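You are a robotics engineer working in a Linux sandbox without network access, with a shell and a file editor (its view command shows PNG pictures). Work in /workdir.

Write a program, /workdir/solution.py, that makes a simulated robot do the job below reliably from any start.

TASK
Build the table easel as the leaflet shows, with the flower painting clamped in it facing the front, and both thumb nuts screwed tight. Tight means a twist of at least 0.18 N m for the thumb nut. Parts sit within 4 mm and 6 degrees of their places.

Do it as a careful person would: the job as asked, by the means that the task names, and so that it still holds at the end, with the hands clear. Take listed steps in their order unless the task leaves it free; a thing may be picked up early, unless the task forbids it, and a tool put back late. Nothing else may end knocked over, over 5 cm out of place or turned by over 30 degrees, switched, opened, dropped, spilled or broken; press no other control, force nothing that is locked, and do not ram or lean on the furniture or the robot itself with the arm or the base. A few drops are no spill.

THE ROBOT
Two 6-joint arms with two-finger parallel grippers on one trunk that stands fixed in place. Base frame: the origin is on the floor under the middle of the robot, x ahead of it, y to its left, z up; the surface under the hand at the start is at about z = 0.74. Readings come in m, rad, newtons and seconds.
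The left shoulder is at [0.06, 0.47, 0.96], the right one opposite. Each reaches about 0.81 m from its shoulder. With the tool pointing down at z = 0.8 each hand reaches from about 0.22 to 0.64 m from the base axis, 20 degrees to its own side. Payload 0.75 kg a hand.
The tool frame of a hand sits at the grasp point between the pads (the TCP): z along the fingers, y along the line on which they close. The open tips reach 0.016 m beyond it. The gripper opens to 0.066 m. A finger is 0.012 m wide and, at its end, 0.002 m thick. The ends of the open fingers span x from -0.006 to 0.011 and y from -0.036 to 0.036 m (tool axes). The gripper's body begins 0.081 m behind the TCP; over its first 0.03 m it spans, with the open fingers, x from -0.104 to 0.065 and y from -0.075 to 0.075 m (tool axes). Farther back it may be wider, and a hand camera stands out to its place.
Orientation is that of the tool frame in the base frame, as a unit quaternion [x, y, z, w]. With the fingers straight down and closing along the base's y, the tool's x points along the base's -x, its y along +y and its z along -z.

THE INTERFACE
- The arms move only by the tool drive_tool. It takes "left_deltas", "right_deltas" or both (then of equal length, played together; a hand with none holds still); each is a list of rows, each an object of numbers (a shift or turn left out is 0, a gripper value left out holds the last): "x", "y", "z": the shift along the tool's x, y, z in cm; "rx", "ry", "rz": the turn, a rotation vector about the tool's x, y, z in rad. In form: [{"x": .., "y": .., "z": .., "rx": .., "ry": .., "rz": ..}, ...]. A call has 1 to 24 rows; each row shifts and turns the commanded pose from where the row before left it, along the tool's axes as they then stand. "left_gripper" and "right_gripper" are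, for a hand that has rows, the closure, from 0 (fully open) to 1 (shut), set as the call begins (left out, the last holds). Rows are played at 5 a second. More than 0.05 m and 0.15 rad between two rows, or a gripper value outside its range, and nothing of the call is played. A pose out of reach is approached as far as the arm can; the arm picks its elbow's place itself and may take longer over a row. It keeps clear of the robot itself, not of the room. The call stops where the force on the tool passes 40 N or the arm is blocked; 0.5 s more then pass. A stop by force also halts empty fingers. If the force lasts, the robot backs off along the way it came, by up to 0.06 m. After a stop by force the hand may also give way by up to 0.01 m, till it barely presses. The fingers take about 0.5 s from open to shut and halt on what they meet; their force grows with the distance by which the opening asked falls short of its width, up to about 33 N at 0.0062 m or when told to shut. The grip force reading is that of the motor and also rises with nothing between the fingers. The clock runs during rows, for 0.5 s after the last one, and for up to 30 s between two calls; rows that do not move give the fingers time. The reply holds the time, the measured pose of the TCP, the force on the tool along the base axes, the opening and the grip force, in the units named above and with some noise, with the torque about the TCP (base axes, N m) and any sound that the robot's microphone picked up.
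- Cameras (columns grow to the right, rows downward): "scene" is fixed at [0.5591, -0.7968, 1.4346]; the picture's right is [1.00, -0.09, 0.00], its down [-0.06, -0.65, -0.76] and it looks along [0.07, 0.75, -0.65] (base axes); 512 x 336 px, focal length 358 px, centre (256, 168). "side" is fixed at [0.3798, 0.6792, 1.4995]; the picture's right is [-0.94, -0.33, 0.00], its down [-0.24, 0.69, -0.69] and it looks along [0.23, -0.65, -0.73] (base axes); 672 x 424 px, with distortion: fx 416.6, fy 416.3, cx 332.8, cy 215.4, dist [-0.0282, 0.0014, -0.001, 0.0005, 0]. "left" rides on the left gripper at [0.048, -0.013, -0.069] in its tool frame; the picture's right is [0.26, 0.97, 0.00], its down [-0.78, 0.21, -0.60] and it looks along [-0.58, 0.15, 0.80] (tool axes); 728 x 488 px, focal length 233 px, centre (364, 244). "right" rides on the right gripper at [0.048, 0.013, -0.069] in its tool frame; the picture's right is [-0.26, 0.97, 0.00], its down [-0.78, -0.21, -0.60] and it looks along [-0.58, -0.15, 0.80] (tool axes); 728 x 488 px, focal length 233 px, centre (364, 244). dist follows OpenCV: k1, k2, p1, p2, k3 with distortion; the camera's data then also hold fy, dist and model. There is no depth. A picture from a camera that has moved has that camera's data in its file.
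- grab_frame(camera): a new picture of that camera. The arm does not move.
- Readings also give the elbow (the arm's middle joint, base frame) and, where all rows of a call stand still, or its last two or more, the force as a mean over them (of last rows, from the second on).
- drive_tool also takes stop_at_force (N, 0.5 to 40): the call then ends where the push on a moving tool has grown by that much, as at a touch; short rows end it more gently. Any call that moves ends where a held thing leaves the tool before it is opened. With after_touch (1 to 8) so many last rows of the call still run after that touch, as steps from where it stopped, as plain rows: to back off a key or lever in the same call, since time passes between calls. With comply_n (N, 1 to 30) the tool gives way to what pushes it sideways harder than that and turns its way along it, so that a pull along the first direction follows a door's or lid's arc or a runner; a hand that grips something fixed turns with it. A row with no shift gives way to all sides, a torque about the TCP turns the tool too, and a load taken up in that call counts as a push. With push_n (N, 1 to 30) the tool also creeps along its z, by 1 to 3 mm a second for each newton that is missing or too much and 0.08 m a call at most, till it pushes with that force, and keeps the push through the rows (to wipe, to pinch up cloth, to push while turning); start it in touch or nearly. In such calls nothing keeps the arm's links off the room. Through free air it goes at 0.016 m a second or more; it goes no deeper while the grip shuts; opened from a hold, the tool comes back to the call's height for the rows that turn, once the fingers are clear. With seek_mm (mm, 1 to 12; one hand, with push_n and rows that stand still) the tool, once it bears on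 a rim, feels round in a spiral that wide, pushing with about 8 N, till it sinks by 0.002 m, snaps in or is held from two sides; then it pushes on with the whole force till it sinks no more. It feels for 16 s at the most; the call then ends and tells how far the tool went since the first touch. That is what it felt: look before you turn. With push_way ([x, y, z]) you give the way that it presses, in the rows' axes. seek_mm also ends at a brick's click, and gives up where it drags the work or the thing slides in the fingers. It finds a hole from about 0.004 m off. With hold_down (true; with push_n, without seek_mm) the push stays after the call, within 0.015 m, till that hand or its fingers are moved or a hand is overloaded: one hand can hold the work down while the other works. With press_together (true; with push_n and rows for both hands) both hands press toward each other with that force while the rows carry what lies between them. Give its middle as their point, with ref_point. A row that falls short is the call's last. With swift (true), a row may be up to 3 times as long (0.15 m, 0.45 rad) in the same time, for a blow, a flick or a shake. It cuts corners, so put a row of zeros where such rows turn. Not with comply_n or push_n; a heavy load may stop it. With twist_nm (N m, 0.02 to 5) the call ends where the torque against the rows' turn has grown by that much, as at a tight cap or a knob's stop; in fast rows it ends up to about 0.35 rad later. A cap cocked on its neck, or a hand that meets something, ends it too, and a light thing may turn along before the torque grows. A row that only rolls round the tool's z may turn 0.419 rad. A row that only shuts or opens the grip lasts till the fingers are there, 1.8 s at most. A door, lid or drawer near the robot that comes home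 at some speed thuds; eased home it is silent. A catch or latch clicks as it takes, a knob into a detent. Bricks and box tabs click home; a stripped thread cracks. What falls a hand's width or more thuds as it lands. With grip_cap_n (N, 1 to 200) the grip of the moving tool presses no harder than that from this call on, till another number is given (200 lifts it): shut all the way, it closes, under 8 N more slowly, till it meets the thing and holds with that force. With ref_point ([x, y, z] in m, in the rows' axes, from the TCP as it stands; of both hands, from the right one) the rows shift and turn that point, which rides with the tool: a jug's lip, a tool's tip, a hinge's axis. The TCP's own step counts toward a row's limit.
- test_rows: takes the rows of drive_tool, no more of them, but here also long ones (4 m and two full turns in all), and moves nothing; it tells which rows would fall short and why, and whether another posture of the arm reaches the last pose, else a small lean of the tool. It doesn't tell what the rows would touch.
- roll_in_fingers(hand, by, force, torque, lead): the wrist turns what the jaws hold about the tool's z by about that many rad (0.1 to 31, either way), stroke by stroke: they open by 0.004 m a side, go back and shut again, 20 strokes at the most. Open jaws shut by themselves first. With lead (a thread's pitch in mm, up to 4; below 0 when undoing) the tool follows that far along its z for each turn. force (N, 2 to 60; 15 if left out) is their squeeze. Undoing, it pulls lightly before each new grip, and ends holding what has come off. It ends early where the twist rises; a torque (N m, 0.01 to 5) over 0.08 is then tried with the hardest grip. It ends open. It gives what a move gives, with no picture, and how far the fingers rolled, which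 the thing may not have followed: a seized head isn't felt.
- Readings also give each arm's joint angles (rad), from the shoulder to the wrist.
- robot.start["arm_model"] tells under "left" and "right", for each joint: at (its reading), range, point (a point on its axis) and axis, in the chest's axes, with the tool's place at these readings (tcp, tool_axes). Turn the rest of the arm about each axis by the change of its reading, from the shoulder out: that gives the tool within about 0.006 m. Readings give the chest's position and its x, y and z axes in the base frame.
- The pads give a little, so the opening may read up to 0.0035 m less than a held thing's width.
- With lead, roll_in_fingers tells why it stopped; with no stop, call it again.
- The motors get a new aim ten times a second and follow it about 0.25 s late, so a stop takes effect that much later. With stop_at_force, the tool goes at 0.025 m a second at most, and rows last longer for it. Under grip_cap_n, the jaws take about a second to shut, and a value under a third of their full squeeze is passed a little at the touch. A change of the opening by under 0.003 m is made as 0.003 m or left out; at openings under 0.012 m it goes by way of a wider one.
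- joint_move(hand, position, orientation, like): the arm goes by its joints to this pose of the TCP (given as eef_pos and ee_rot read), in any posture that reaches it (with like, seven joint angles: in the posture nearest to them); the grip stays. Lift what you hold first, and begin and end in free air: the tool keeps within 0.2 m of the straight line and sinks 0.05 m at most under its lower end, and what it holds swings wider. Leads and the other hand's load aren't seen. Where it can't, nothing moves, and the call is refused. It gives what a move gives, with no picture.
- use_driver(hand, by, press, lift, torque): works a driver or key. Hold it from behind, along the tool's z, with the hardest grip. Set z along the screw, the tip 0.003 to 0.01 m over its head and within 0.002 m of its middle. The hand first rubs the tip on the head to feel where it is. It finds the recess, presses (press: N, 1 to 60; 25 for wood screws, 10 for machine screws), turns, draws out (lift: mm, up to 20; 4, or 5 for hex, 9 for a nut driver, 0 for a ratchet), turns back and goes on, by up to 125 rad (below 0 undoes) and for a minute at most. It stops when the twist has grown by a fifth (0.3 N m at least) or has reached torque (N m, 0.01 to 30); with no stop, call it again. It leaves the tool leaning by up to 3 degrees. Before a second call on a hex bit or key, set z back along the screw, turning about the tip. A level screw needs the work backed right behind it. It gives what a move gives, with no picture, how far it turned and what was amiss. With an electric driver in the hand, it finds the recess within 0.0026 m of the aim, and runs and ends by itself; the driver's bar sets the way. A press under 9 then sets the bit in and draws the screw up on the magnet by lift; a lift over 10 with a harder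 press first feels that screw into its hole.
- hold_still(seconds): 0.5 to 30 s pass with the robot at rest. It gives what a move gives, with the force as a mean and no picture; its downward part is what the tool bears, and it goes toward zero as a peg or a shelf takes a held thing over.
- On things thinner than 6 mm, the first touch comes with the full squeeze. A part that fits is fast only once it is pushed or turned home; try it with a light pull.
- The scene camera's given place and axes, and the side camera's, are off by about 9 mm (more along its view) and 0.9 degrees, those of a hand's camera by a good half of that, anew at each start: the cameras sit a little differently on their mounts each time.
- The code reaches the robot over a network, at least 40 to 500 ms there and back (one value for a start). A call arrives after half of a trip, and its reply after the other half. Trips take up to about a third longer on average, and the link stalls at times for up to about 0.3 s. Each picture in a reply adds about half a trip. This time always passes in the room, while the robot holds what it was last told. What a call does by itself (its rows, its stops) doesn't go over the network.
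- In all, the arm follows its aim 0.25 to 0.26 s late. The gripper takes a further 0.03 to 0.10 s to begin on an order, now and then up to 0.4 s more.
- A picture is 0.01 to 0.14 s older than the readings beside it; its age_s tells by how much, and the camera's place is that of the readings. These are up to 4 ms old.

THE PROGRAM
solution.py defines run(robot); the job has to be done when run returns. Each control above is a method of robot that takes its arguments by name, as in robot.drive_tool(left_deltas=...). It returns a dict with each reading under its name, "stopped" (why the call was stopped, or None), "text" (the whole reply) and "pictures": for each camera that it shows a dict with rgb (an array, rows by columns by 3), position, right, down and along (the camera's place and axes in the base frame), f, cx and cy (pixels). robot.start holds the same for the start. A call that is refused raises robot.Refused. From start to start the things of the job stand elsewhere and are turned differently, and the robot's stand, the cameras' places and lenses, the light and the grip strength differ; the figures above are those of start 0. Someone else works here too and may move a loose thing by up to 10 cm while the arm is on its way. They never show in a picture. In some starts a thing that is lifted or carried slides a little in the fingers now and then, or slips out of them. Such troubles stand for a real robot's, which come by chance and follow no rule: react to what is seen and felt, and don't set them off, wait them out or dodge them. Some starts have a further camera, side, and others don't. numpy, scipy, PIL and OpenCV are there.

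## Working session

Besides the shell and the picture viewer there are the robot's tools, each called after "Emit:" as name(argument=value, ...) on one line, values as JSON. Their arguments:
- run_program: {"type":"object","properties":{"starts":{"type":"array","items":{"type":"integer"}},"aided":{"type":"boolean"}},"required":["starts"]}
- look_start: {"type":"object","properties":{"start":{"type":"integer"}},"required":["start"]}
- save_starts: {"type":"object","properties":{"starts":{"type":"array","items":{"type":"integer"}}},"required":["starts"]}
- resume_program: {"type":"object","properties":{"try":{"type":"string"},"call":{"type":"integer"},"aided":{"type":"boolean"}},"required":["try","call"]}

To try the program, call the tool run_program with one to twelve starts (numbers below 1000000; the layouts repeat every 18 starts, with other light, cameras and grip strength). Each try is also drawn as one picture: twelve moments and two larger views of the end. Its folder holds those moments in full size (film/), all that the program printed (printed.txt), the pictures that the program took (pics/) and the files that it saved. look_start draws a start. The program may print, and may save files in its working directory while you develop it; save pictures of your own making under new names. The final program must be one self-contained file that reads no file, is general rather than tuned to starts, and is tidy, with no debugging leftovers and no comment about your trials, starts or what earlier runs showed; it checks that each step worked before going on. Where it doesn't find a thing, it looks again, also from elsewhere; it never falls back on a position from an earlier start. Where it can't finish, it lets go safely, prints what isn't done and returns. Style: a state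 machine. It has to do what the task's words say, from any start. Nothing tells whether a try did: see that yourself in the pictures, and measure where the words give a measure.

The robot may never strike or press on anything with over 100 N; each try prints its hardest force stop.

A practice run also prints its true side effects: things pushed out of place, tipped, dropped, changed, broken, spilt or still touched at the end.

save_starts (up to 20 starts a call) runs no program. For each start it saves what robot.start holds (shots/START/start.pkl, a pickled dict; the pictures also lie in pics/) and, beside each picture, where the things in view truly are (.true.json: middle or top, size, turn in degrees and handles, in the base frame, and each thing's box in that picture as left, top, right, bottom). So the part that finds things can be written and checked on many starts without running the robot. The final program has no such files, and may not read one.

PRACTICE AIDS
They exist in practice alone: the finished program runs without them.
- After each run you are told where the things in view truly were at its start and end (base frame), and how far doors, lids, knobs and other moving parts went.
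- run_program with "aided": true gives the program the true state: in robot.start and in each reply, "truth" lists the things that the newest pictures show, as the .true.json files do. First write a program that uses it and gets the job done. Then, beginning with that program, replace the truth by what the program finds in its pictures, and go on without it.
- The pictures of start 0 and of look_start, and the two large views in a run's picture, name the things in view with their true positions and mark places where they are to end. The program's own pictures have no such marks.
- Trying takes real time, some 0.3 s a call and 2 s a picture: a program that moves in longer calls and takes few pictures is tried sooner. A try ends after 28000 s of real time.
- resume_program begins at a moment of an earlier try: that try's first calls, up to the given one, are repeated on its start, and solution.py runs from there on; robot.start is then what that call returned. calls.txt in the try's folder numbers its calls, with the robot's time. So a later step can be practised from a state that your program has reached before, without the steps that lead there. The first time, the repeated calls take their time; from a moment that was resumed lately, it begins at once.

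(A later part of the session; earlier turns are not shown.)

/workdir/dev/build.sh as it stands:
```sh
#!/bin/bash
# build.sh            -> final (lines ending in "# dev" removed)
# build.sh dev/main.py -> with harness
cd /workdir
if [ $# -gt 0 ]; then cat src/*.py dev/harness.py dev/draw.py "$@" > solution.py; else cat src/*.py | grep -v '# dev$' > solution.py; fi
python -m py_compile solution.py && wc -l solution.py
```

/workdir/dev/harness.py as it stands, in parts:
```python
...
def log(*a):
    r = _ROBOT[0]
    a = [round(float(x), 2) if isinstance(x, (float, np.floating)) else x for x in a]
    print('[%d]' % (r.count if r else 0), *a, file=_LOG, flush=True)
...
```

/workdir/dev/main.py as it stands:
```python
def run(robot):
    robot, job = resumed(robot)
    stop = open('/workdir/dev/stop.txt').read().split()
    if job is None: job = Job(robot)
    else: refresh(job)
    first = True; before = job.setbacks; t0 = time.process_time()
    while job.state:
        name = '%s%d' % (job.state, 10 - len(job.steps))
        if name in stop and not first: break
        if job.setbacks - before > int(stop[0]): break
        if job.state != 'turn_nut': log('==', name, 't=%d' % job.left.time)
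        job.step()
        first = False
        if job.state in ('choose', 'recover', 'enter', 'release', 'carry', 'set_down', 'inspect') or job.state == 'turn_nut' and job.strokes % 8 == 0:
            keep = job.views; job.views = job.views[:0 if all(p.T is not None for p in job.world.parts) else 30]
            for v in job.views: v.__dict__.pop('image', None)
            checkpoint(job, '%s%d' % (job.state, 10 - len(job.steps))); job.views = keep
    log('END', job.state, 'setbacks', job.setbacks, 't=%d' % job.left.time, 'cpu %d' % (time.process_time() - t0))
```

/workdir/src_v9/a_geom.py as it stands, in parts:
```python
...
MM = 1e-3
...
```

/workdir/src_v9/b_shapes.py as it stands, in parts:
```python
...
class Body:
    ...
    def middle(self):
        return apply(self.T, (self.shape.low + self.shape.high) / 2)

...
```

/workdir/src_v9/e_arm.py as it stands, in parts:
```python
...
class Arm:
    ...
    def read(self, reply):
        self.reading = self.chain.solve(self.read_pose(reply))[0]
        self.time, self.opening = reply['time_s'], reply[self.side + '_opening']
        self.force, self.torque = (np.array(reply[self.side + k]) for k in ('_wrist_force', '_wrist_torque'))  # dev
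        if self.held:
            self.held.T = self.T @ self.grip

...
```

Emit:
run_program(starts=[375,375,375,375], aided=true)

```text
start 375: the program ran to its end; ended at 554 s after 223 calls; force stops 0; side effects: none; picture: runs/068_start375/film.png
truly, at the start (base frame, m): easel upright middle [0.493, -0.327, 0.763], turned 177.0 degrees; stop pin middle [0.391, -0.244, 0.765], turned -105.0 degrees; easel upright middle [0.557, -0.33, 0.763], turned 177.0 degrees; stop pin middle [0.604, -0.399, 0.757], turned -4.0 degrees; easel ledge middle [0.433, 0.174, 0.761], turned 95.0 degrees; flower painting middle [0.625, 0.207, 0.808], turned -89.0 degrees; canvas clamp middle [0.51, 0.204, 0.757], turned -89.0 degrees; head rail middle [0.588, 0.231, 0.755], turned 94.0 degrees; thumb nut middle [0.422, -0.347, 0.756], turned 87.0 degrees; thumb nut middle [0.434, -0.416, 0.756], turned -33.0 degrees; upright board middle [0.485, -0.326, 0.754], turned -93.0 degrees; easel base middle [0.544, -0.055, 0.765], turned -90.0 degrees; rail board middle [0.521, 0.204, 0.754], turned -89.0 degrees; violet bottle cap middle [0.681, -0.184, 0.746], turned -21.0 degrees; violet print cap middle [0.709, 0.085, 0.746], turned -90.0 degrees; cork ring middle [0.694, 0.175, 0.744], turned 90.0 degrees
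truly, at the end (base frame, m): easel upright middle [0.505, 0.024, 0.875], turned -70.0 degrees; stop pin middle [0.391, -0.244, 0.765], turned -105.0 degrees; easel upright middle [0.547, -0.088, 0.875], turned -70.0 degrees; stop pin middle [0.604, -0.399, 0.757], turned -4.0 degrees; easel ledge middle [0.433, 0.174, 0.761], turned 95.0 degrees; flower painting middle [0.625, 0.207, 0.808], turned -89.0 degrees; canvas clamp middle [0.51, 0.204, 0.757], turned -89.0 degrees; head rail middle [0.588, 0.231, 0.755], turned 94.0 degrees; thumb nut middle [0.422, -0.347, 0.756], turned 87.0 degrees; thumb nut middle [0.434, -0.416, 0.756], turned -33.0 degrees; upright board middle [0.485, -0.326, 0.754], turned -93.0 degrees; rail board middle [0.521, 0.204, 0.754], turned -89.0 degrees
```

```bash
cd /workdir && python - <<'E'
s=open('dev/main.py').read()
s=s.replace("log('==', name, 't=%d' % job.left.time)","log('==', name, 't=%d' % job.left.time, true_gap(job))")
s='''def true_gap(job):
    T = job.robot.truth; T = (T['things'] if isinstance(T, dict) else T) or []; p = job.part
    if p is None or p.T is None or job.state not in ('recover', 'take', 'enter', 'carry', 'set_down'): return ''
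    D = [np.array(x['centre']) - p.middle() for x in T if x['name'].endswith(p.name)]
    return 'true-model %s' % (min(D, key=norm) / MM).round() if D else ''
'''+s
open('dev/main.py','w').write(s)
E
dev/build.sh dev/main.py; echo "14 spot8" > dev/stop.txt
```

```text
2887 solution.py
```

Emit:
run_program(starts=[0,104,107,122,125,310,344,360,363,364,373,375], aided=true)

```text
start 0: the program ran to its end; ended at 1804 s after 729 calls; force stops 0; side effects: none; picture: runs/069_start0/film.png
truly, at the start (base frame, m): easel upright middle [0.557, -0.282, 0.763], turned -180.0 degrees; stop pin middle [0.454, -0.152, 0.765], turned 72.0 degrees; easel upright middle [0.621, -0.281, 0.763], turned -180.0 degrees; stop pin middle [0.51, -0.133, 0.757], turned 164.0 degrees; easel ledge middle [0.478, 0.291, 0.761], turned -93.0 degrees; flower painting middle [0.674, 0.28, 0.808], turned -93.0 degrees; canvas clamp middle [0.559, 0.286, 0.757], turned -93.0 degrees; head rail middle [0.625, 0.283, 0.755], turned -93.0 degrees; thumb nut middle [0.487, -0.307, 0.756], turned 90.0 degrees; thumb nut middle [0.507, -0.417, 0.756], turned 84.0 degrees; upright board middle [0.549, -0.281, 0.754], turned -90.0 degrees; easel base middle [0.594, -0.005, 0.765], turned -90.0 degrees
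truly, at the end (base frame, m): easel upright middle [0.605, 0.099, 0.875], turned -82.0 degrees; stop pin middle [0.615, -0.021, 0.815], turned -83.0 degrees; easel upright middle [0.621, -0.02, 0.875], turned -82.0 degrees; stop pin middle [0.594, 0.097, 0.814], turned -77.0 degrees; easel ledge middle [0.606, 0.039, 0.834], turned -82.0 degrees; flower painting middle [0.551, 0.092, 0.818], turned -82.0 degrees; canvas clamp middle [0.564, 0.285, 0.757], turned -92.0 degrees; head rail middle [0.63, 0.283, 0.755], turned -92.0 degrees; thumb nut middle [0.487, -0.307, 0.756], turned 90.0 degrees; thumb nut middle [0.507, -0.417, 0.756], turned 84.0 degrees; upright board middle [0.549, -0.281, 0.754], turned -90.0 degrees; rail board middle [0.574, 0.285, 0.754], turned -92.0 degrees
take: the ledge has slid to the very tips of the fingers
enter: the painting has left the fingers
check: the painting is not in its place
recover: the base is not to be seen
recover: the base is not to be seen
recover: the base is not to be seen
recover: the base is not to be seen
recover: the base is not to be seen
recover: the base is not to be seen
recover: the base is not to be seen
Not done: place the painting, place the clamp, place the head rail, place the thumb nut, place the thumb nut, tighten a thumb nut, tighten a thumb nut

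start 104: the program ran to its end; ended at 2100 s after 811 calls; force stops 0; side effects: none; picture: runs/069_start104/film.png
truly, at the start (base frame, m): easel upright middle [0.553, -0.296, 0.763], turned -177.0 degrees; stop pin middle [0.521, -0.293, 0.754], turned 43.0 degrees; easel upright middle [0.617, -0.293, 0.763], turned -177.0 degrees; stop pin middle [0.448, -0.244, 0.765], turned 172.0 degrees; easel ledge middle [0.487, 0.232, 0.761], turned 82.0 degrees; flower painting middle [0.687, 0.278, 0.808], turned -87.0 degrees; canvas clamp middle [0.572, 0.273, 0.757], turned -87.0 degrees; head rail middle [0.638, 0.276, 0.755], turned -87.0 degrees; thumb nut middle [0.489, -0.343, 0.756], turned -130.0 degrees; thumb nut middle [0.488, -0.392, 0.756], turned 93.0 degrees; upright board middle [0.545, -0.296, 0.754], turned -87.0 degrees; easel base middle [0.594, -0.005, 0.765], turned -90.0 degrees
truly, at the end (base frame, m): easel upright middle [0.538, 0.067, 0.876], turned -64.0 degrees; stop pin middle [0.585, -0.043, 0.815], turned -65.0 degrees; easel upright middle [0.59, -0.04, 0.876], turned -64.0 degrees; stop pin middle [0.533, 0.065, 0.815], turned 115.0 degrees; easel ledge middle [0.558, 0.01, 0.834], turned -64.0 degrees; flower painting middle [0.549, 0.006, 0.895], turned -65.0 degrees; canvas clamp middle [0.556, 0.01, 0.958], turned -64.0 degrees; head rail middle [0.562, 0.013, 0.987], turned -64.0 degrees; thumb nut middle [0.489, -0.343, 0.756], turned -130.0 degrees; thumb nut middle [0.488, -0.392, 0.756], turned 93.0 degrees; upright board middle [0.545, -0.296, 0.754], turned -87.0 degrees; rail board middle [0.585, 0.273, 0.754], turned -86.0 degrees
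take: the ledge has slid to the very tips of the fingers

start 107: the program ran to its end; ended at 1984 s after 816 calls; force stops 0; side effects: none; picture: runs/069_start107/film.png
truly, at the start (base frame, m): easel upright middle [0.515, -0.232, 0.763], turned 178.0 degrees; stop pin middle [0.446, -0.212, 0.765], turned 174.0 degrees; easel upright middle [0.579, -0.234, 0.763], turned 178.0 degrees; stop pin middle [0.399, -0.279, 0.757], turned -80.0 degrees; easel ledge middle [0.433, 0.303, 0.761], turned -93.0 degrees; flower painting middle [0.629, 0.291, 0.808], turned -93.0 degrees; canvas clamp middle [0.514, 0.298, 0.757], turned -93.0 degrees; head rail middle [0.58, 0.294, 0.755], turned -93.0 degrees; thumb nut middle [0.452, -0.301, 0.756], turned -138.0 degrees; thumb nut middle [0.441, -0.367, 0.756], turned 104.0 degrees; upright board middle [0.507, -0.231, 0.754], turned -92.0 degrees; easel base middle [0.544, 0.045, 0.765], turned -90.0 degrees
truly, at the end (base frame, m): easel upright middle [0.558, -0.013, 0.876], turned 114.0 degrees; stop pin middle [0.552, -0.016, 0.815], turned 108.0 degrees; easel upright middle [0.51, 0.096, 0.876], turned -66.0 degrees; stop pin middle [0.504, 0.094, 0.815], turned 111.0 degrees; easel ledge middle [0.527, 0.039, 0.834], turned -66.0 degrees; flower painting middle [0.518, 0.036, 0.894], turned -66.0 degrees; canvas clamp middle [0.526, 0.038, 0.958], turned -66.0 degrees; head rail middle [0.532, 0.041, 0.987], turned -66.0 degrees; thumb nut middle [0.442, -0.299, 0.756], turned -140.0 degrees; thumb nut middle [0.441, -0.367, 0.756], turned 104.0 degrees; rail board middle [0.525, 0.298, 0.754], turned -93.0 degrees; upright board middle [0.507, -0.231, 0.754], turned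 -92.0 degrees; cork ring middle [0.709, 0.355, 0.744], turned 90.0 degrees; cork ring middle [0.694, 0.275, 0.744], turned 90.0 degrees
draw_base: the base is not to be seen
carry: the upright has left the fingers
take: the ledge has left the fingers
take: the ledge has left the fingers

start 122: the program ran to its end; ended at 1776 s after 705 calls; force stops 0; side effects: none; picture: runs/069_start122/film.png
truly, at the start (base frame, m): easel upright middle [0.553, -0.296, 0.763], turned -177.0 degrees; stop pin middle [0.521, -0.293, 0.754], turned 43.0 degrees; easel upright middle [0.617, -0.293, 0.763], turned -177.0 degrees; stop pin middle [0.449, -0.244, 0.765], turned 172.0 degrees; easel ledge middle [0.487, 0.232, 0.761], turned 82.0 degrees; flower painting middle [0.687, 0.279, 0.808], turned -87.0 degrees; canvas clamp middle [0.572, 0.273, 0.757], turned -87.0 degrees; head rail middle [0.638, 0.276, 0.755], turned -87.0 degrees; thumb nut middle [0.489, -0.343, 0.756], turned -130.0 degrees; thumb nut middle [0.488, -0.392, 0.756], turned 93.0 degrees; easel base middle [0.594, -0.005, 0.765], turned -90.0 degrees; rail board middle [0.582, 0.273, 0.754], turned -87.0 degrees; upright board middle [0.545, -0.296, 0.754], turned -87.0 degrees; violet print cap middle [0.759, 0.135, 0.746], turned -90.0 degrees; cork ring middle [0.744, 0.225, 0.744], turned 90.0 degrees
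truly, at the end (base frame, m): easel upright middle [0.541, 0.068, 0.876], turned -64.0 degrees; stop pin middle [0.588, -0.042, 0.815], turned -65.0 degrees; easel upright middle [0.593, -0.04, 0.876], turned -64.0 degrees; stop pin middle [0.536, 0.066, 0.815], turned 99.0 degrees; easel ledge middle [0.561, 0.011, 0.834], turned -64.0 degrees; flower painting middle [0.552, 0.007, 0.894], turned -65.0 degrees; canvas clamp middle [0.56, 0.01, 0.958], turned -64.0 degrees; head rail middle [0.566, 0.014, 0.987], turned -64.0 degrees; thumb nut middle [0.489, -0.343, 0.756], turned -130.0 degrees; thumb nut middle [0.488, -0.392, 0.756], turned 93.0 degrees; upright board middle [0.546, -0.295, 0.754], turned -87.0 degrees; rail board middle [0.583, 0.274, 0.754], turned -86.0 degrees

start 125: the program ran to its end; ended at 1517 s after 696 calls; force stops 0; side effects: none; picture: runs/069_start125/film.png
truly, at the start (base frame, m): easel upright middle [0.515, -0.232, 0.763], turned 178.0 degrees; stop pin middle [0.446, -0.212, 0.765], turned 174.0 degrees; easel upright middle [0.579, -0.234, 0.763], turned 178.0 degrees; stop pin middle [0.399, -0.279, 0.757], turned -80.0 degrees; easel ledge middle [0.433, 0.303, 0.761], turned -93.0 degrees; flower painting middle [0.629, 0.291, 0.808], turned -93.0 degrees; canvas clamp middle [0.514, 0.298, 0.757], turned -93.0 degrees; head rail middle [0.581, 0.294, 0.755], turned -93.0 degrees; thumb nut middle [0.452, -0.302, 0.756], turned -138.0 degrees; thumb nut middle [0.441, -0.367, 0.756], turned 104.0 degrees; upright board middle [0.507, -0.231, 0.754], turned -92.0 degrees; easel base middle [0.544, 0.045, 0.765], turned -90.0 degrees; violet bottle cap middle [0.681, -0.084, 0.746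], turned -21.0 degrees
truly, at the end (base frame, m): easel upright middle [0.51, 0.098, 0.876], turned -69.0 degrees; stop pin middle [0.549, -0.016, 0.815], turned -74.0 degrees; easel upright middle [0.554, -0.014, 0.876], turned -69.0 degrees; stop pin middle [0.504, 0.096, 0.814], turned -75.0 degrees; easel ledge middle [0.526, 0.04, 0.834], turned -69.0 degrees; flower painting middle [0.517, 0.036, 0.894], turned -69.0 degrees; canvas clamp middle [0.524, 0.039, 0.958], turned -69.0 degrees; head rail middle [0.531, 0.041, 0.987], turned -68.0 degrees; thumb nut middle [0.452, -0.302, 0.756], turned -138.0 degrees; thumb nut middle [0.441, -0.367, 0.756], turned 104.0 degrees; rail board middle [0.525, 0.298, 0.754], turned -93.0 degrees; upright board middle [0.507, -0.231, 0.754], turned -92.0 degrees; cork ring middle [0.709, 0.355, 0.744], turned 90.0 degrees; cork ring middle [0.694, 0.275, 0.744], turned 90.0 degrees

start 310: the program ran to its end; ended at 1674 s after 702 calls; force stops 0; side effects: none; picture: runs/069_start310/film.png
truly, at the start (base frame, m): easel upright middle [0.507, -0.223, 0.763], turned -177.0 degrees; stop pin middle [0.397, -0.106, 0.765], turned 139.0 degrees; easel upright middle [0.571, -0.22, 0.763], turned -177.0 degrees; stop pin middle [0.466, -0.168, 0.765], turned 30.0 degrees; easel ledge middle [0.412, 0.295, 0.761], turned -93.0 degrees; flower painting middle [0.608, 0.284, 0.808], turned -93.0 degrees; canvas clamp middle [0.493, 0.291, 0.757], turned -93.0 degrees; head rail middle [0.559, 0.287, 0.755], turned -93.0 degrees; thumb nut middle [0.419, -0.237, 0.756], turned -135.0 degrees; thumb nut middle [0.409, -0.378, 0.754], turned 119.0 degrees; easel base middle [0.544,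 0.045, 0.765], turned -90.0 degrees; rail board middle [0.503, 0.29, 0.754], turned -93.0 degrees; upright board middle [0.499, -0.223, 0.754], turned -87.0 degrees
truly, at the end (base frame, m): easel upright middle [0.494, 0.103, 0.876], turned -68.0 degrees; stop pin middle [0.534, -0.01, 0.815], turned 106.0 degrees; easel upright middle [0.539, -0.008, 0.876], turned -68.0 degrees; stop pin middle [0.487, 0.101, 0.814], turned 107.0 degrees; easel ledge middle [0.51, 0.045, 0.834], turned -68.0 degrees; flower painting middle [0.5, 0.042, 0.894], turned -68.0 degrees; canvas clamp middle [0.509, 0.045, 0.957], turned -68.0 degrees; head rail middle [0.516, 0.047, 0.987], turned -67.0 degrees; thumb nut middle [0.419, -0.237, 0.756], turned -135.0 degrees; thumb nut middle [0.409, -0.378, 0.754], turned 119.0 degrees; rail board middle [0.502, 0.29, 0.754], turned -93.0 degrees; upright board middle [0.499, -0.223, 0.754], turned -87.0 degrees

start 344: the program ran to its end; ended at 728 s after 261 calls; force stops 0; side effects: none; picture: runs/069_start344/film.png
truly, at the start (base frame, m): easel upright middle [0.551, -0.224, 0.763], turned 176.0 degrees; stop pin middle [0.433, -0.296, 0.757], turned -103.0 degrees; easel upright middle [0.615, -0.228, 0.763], turned 176.0 degrees; stop pin middle [0.44, -0.35, 0.765], turned 61.0 degrees; easel ledge middle [0.487, 0.348, 0.761], turned -94.0 degrees; flower painting middle [0.682, 0.336, 0.808], turned -94.0 degrees; canvas clamp middle [0.568, 0.343, 0.757], turned -94.0 degrees; head rail middle [0.634, 0.339, 0.755], turned -94.0 degrees; thumb nut middle [0.463, -0.251, 0.756], turned -36.0 degrees; thumb nut middle [0.475, -0.312, 0.756], turned 86.0 degrees; upright board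 middle [0.543, -0.223, 0.754], turned -94.0 degrees; easel base middle [0.594, 0.045, 0.765], turned -90.0 degrees
truly, at the end (base frame, m): easel upright middle [0.534, 0.105, 0.875], turned -67.0 degrees; stop pin middle [0.433, -0.296, 0.757], turned -103.0 degrees; easel upright middle [0.655, -0.227, 0.751], turned -129.0 degrees; stop pin middle [0.44, -0.35, 0.765], turned 61.0 degrees; easel ledge middle [0.487, 0.348, 0.761], turned -94.0 degrees; flower painting middle [0.682, 0.336, 0.808], turned -94.0 degrees; canvas clamp middle [0.568, 0.343, 0.757], turned -94.0 degrees; head rail middle [0.634, 0.339, 0.755], turned -94.0 degrees; thumb nut middle [0.463, -0.251, 0.756], turned -36.0 degrees; thumb nut middle [0.475, -0.312, 0.756], turned 86.0 degrees; rail board middle [0.578, 0.342, 0.754], turned -94.0 degrees; upright board middle [0.543, -0.223, 0.754], turned -94.0 degrees
carry: the upright has left the fingers
choose: no arm can bring the upright to its place
choose: no arm can bring the upright to its place
choose: no arm can bring the upright to its place
choose: no arm can bring the upright to its place
choose: no arm can bring the upright to its place
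choose: no arm can bring the upright to its place
choose: no arm can bring the upright to its place
choose: no arm can bring the upright to its place
Not done: place the upright, place the stop pin, place the stop pin, place the ledge, place the painting, place the clamp, place the head rail, place the thumb nut, place the thumb nut, tighten a thumb nut, tighten a thumb nut

start 360: the program ran to its end; ended at 1871 s after 760 calls; force stops 0; side effects: none; picture: runs/069_start360/film.png
truly, at the start (base frame, m): easel upright middle [0.557, -0.281, 0.763], turned -179.0 degrees; stop pin middle [0.454, -0.152, 0.765], turned 72.0 degrees; easel upright middle [0.621, -0.281, 0.763], turned -179.0 degrees; stop pin middle [0.51, -0.132, 0.757], turned 165.0 degrees; easel ledge middle [0.478, 0.291, 0.761], turned -93.0 degrees; flower painting middle [0.674, 0.281, 0.808], turned -93.0 degrees; canvas clamp middle [0.559, 0.287, 0.757], turned -93.0 degrees; head rail middle [0.625, 0.283, 0.755], turned -93.0 degrees; thumb nut middle [0.487, -0.307, 0.756], turned 91.0 degrees; thumb nut middle [0.507, -0.416, 0.756], turned 84.0 degrees; upright board middle [0.549, -0.281, 0.754], turned -89.0 degrees; easel base middle [0.594, -0.005, 0.765], turned -90.0 degrees; violet bottle cap middle [0.731, -0.134, 0.746], turned -21.0 degrees
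truly, at the end (base frame, m): easel upright middle [0.541, 0.063, 0.876], turned -65.0 degrees; stop pin middle [0.586, -0.049, 0.815], turned 131.0 degrees; easel upright middle [0.591, -0.046, 0.876], turned -65.0 degrees; stop pin middle [0.534, 0.06, 0.814], turned -59.0 degrees; easel ledge middle [0.56, 0.005, 0.834], turned -65.0 degrees; flower painting middle [0.55, 0.002, 0.894], turned -66.0 degrees; canvas clamp middle [0.558, 0.005, 0.957], turned -65.0 degrees; head rail middle [0.564, 0.008, 0.987], turned -65.0 degrees; thumb nut middle [0.487, -0.307, 0.756], turned 91.0 degrees; thumb nut middle [0.507, -0.416, 0.756], turned 84.0 degrees; upright board middle [0.549, -0.281, 0.754], turned -89.0 degrees; rail board middle [0.57, 0.286, 0.754], turned -93.0 degrees
take: the upright has left the fingers
carry: the stop pin has left the fingers
take: the head rail is no longer where it was

start 363: the program ran to its end; ended at 2015 s after 790 calls; force stops 0; side effects: none; picture: runs/069_start363/film.png
truly, at the start (base frame, m): easel upright middle [0.541, -0.294, 0.763], turned -176.0 degrees; stop pin middle [0.486, -0.194, 0.767], turned -117.0 degrees; easel upright middle [0.605, -0.29, 0.763], turned -176.0 degrees; stop pin middle [0.575, -0.14, 0.757], turned 136.0 degrees; easel ledge middle [0.482, 0.268, 0.761], turned -86.0 degrees; flower painting middle [0.678, 0.281, 0.808], turned -86.0 degrees; canvas clamp middle [0.563, 0.274, 0.757], turned -86.0 degrees; head rail middle [0.629, 0.278, 0.755], turned -86.0 degrees; thumb nut middle [0.462, -0.294, 0.756], turned 151.0 degrees; thumb nut middle [0.477, -0.391, 0.756], turned 94.0 degrees; easel base middle [0.594, -0.005, 0.765], turned -90.0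 degrees; upright board middle [0.533, -0.294, 0.754], turned -86.0 degrees; rail board middle [0.574, 0.274, 0.754], turned -86.0 degrees
truly, at the end (base frame, m): easel upright middle [0.541, 0.066, 0.876], turned -65.0 degrees; stop pin middle [0.587, -0.045, 0.815], turned 98.0 degrees; easel upright middle [0.592, -0.043, 0.876], turned -65.0 degrees; stop pin middle [0.535, 0.063, 0.815], turned -60.0 degrees; easel ledge middle [0.56, 0.008, 0.834], turned -65.0 degrees; flower painting middle [0.552, 0.003, 0.894], turned -65.0 degrees; canvas clamp middle [0.559, 0.008, 0.958], turned -65.0 degrees; head rail middle [0.565, 0.011, 0.987], turned -65.0 degrees; thumb nut middle [0.462, -0.294, 0.756], turned 151.0 degrees; thumb nut middle [0.477, -0.391, 0.756], turned 94.0 degrees; upright board middle [0.533, -0.294, 0.754], turned -86.0 degrees; rail board middle [0.586, 0.285, 0.754], turned -80.0 degrees
align: the painting does not show in the fingers
align: the painting has slid to the very tips of the fingers
check: the painting is not in its place

start 364: the program ran to its end; ended at 1556 s after 674 calls; force stops 0; side effects: none; picture: runs/069_start364/film.png
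truly, at the start (base frame, m): easel upright middle [0.507, -0.223, 0.763], turned -177.0 degrees; stop pin middle [0.397, -0.106, 0.765], turned 139.0 degrees; easel upright middle [0.571, -0.22, 0.763], turned -177.0 degrees; stop pin middle [0.466, -0.168, 0.765], turned 30.0 degrees; easel ledge middle [0.412, 0.295, 0.761], turned -93.0 degrees; flower painting middle [0.608, 0.284, 0.808], turned -93.0 degrees; canvas clamp middle [0.493, 0.291, 0.757], turned -93.0 degrees; head rail middle [0.559, 0.287, 0.755], turned -93.0 degrees; thumb nut middle [0.419, -0.237, 0.756], turned -135.0 degrees; thumb nut middle [0.409, -0.378, 0.754], turned 119.0 degrees; easel base middle [0.544, 0.045, 0.765], turned -90.0 degrees; upright board middle [0.499, -0.223, 0.754], turned -87.0 degrees; rail board middle [0.503, 0.29, 0.754], turned -93.0 degrees
truly, at the end (base frame, m): easel upright middle [0.499, 0.109, 0.876], turned -71.0 degrees; stop pin middle [0.533, -0.007, 0.815], turned 104.0 degrees; easel upright middle [0.538, -0.005, 0.876], turned -71.0 degrees; stop pin middle [0.493, 0.106, 0.814], turned 92.0 degrees; easel ledge middle [0.512, 0.05, 0.834], turned -71.0 degrees; flower painting middle [0.503, 0.047, 0.894], turned -70.0 degrees; canvas clamp middle [0.511, 0.049, 0.958], turned -71.0 degrees; head rail middle [0.517, 0.051, 0.987], turned -71.0 degrees; thumb nut middle [0.419, -0.237, 0.756], turned -135.0 degrees; thumb nut middle [0.409, -0.378, 0.754], turned 119.0 degrees; rail board middle [0.502, 0.29, 0.754], turned -93.0 degrees; upright board middle [0.499, -0.223, 0.754], turned -87.0 degrees; cork ring middle [0.709, 0.355, 0.744], turned 90.0 degrees

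start 373: the program ran to its end; ended at 1685 s after 723 calls; force stops 0; side effects: none; picture: runs/069_start373/film.png
truly, at the start (base frame, m): easel upright middle [0.551, -0.219, 0.763], turned 178.0 degrees; stop pin middle [0.444, -0.34, 0.765], turned 129.0 degrees; easel upright middle [0.615, -0.222, 0.763], turned 178.0 degrees; stop pin middle [0.507, -0.426, 0.746], turned 1.0 degrees; easel ledge middle [0.474, 0.314, 0.761], turned -98.0 degrees; flower painting middle [0.668, 0.287, 0.808], turned -98.0 degrees; canvas clamp middle [0.555, 0.303, 0.757], turned -98.0 degrees; head rail middle [0.623, 0.342, 0.755], turned 87.0 degrees; thumb nut middle [0.495, -0.229, 0.756], turned 105.0 degrees; thumb nut middle [0.481, -0.284, 0.756], turned -33.0 degrees; upright board middle [0.543, -0.219, 0.754], turned -92.0 degrees; rail board middle [0.565, 0.302, 0.754], turned -98.0 degrees; easel base middle [0.594, 0.045, 0.765], turned -90.0 degrees
truly, at the end (base frame, m): easel upright middle [0.542, 0.109, 0.876], turned -66.0 degrees; stop pin middle [0.536, 0.106, 0.814], turned -84.0 degrees; easel upright middle [0.591, -0.001, 0.876], turned -66.0 degrees; stop pin middle [0.586, -0.003, 0.815], turned 114.0 degrees; easel ledge middle [0.56, 0.051, 0.834], turned -66.0 degrees; flower painting middle [0.552, 0.047, 0.894], turned -66.0 degrees; canvas clamp middle [0.559, 0.051, 0.958], turned -66.0 degrees; head rail middle [0.565, 0.053, 0.987], turned 114.0 degrees; thumb nut middle [0.495, -0.229, 0.756], turned 105.0 degrees; thumb nut middle [0.481, -0.284, 0.756], turned -33.0 degrees; rail board middle [0.567, 0.301, 0.754], turned -96.0 degrees; upright board middle [0.543, -0.219, 0.754], turned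 -92.0 degrees

start 375: the program ran to its end; ended at 1896 s after 737 calls; force stops 1, the hardest at 40 N; side effects: none; picture: runs/069_start375/film.png
truly, at the start (base frame, m): easel upright middle [0.493, -0.327, 0.763], turned 177.0 degrees; stop pin middle [0.391, -0.244, 0.765], turned -105.0 degrees; easel upright middle [0.557, -0.33, 0.763], turned 177.0 degrees; stop pin middle [0.604, -0.399, 0.757], turned -4.0 degrees; easel ledge middle [0.433, 0.174, 0.761], turned 95.0 degrees; flower painting middle [0.625, 0.207, 0.808], turned -89.0 degrees; canvas clamp middle [0.51, 0.204, 0.757], turned -89.0 degrees; head rail middle [0.588, 0.231, 0.755], turned 94.0 degrees; thumb nut middle [0.422, -0.347, 0.756], turned 87.0 degrees; thumb nut middle [0.434, -0.416, 0.756], turned -33.0 degrees; upright board middle [0.485, -0.326, 0.754], turned -93.0 degrees; easel base middle [0.544, -0.055, 0.765], turned -90.0 degrees; rail board middle [0.521, 0.204, 0.754], turned -89.0 degrees; violet bottle cap middle [0.681, -0.184, 0.746], turned -21.0 degrees; violet print cap middle [0.709, 0.085, 0.746], turned -90.0 degrees; cork ring middle [0.694, 0.175, 0.744], turned 90.0 degrees
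truly, at the end (base frame, m): easel upright middle [0.507, 0.026, 0.876], turned -69.0 degrees; stop pin middle [0.544, -0.088, 0.815], turned 111.0 degrees; easel upright middle [0.55, -0.086, 0.876], turned -69.0 degrees; stop pin middle [0.501, 0.024, 0.814], turned 108.0 degrees; easel ledge middle [0.522, -0.033, 0.834], turned -69.0 degrees; flower painting middle [0.514, -0.037, 0.894], turned -69.0 degrees; canvas clamp middle [0.521, -0.034, 0.958], turned -69.0 degrees; head rail middle [0.527, -0.032, 0.987], turned 111.0 degrees; thumb nut middle [0.422, -0.347, 0.756], turned 87.0 degrees; thumb nut middle [0.434, -0.416, 0.756], turned -33.0 degrees; upright board middle [0.485, -0.326, 0.754], turned -93.0 degrees; rail board middle [0.521, 0.204, 0.754], turned -89.0 degrees
carry: the painting cannot be brought home as it lies in the fingers
```

```bash
cd /workdir; cat dev/stop.txt; ls runs | tail -30; wc -l src/*.py
```

```text
14 spot8
065_start362
065_start363
065_start364
065_start365
066_start360
066_start363
066_start366
066_start367
066_start368
066_start369
066_start370
066_start371
066_start372
066_start373
066_start374
066_start375
067_start375
068_start375
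069_start0
069_start104
069_start107
069_start122
069_start125
069_start310
069_start344
069_start360
069_start363
069_start364
069_start373
069_start375
    98 src/a_geom.py
   100 src/b_shapes.py
    68 src/c_kin.py
   203 src/d_vision.py
   363 src/e_arm.py
   204 src/f_parts.py
   353 src/g_search.py
   195 src/h_look.py
   186 src/i_plan.py
   122 src/j_hands.py
   416 src/k_place.py
   180 src/l_fasten.py
   259 src/m_job.py
  2747 total
```

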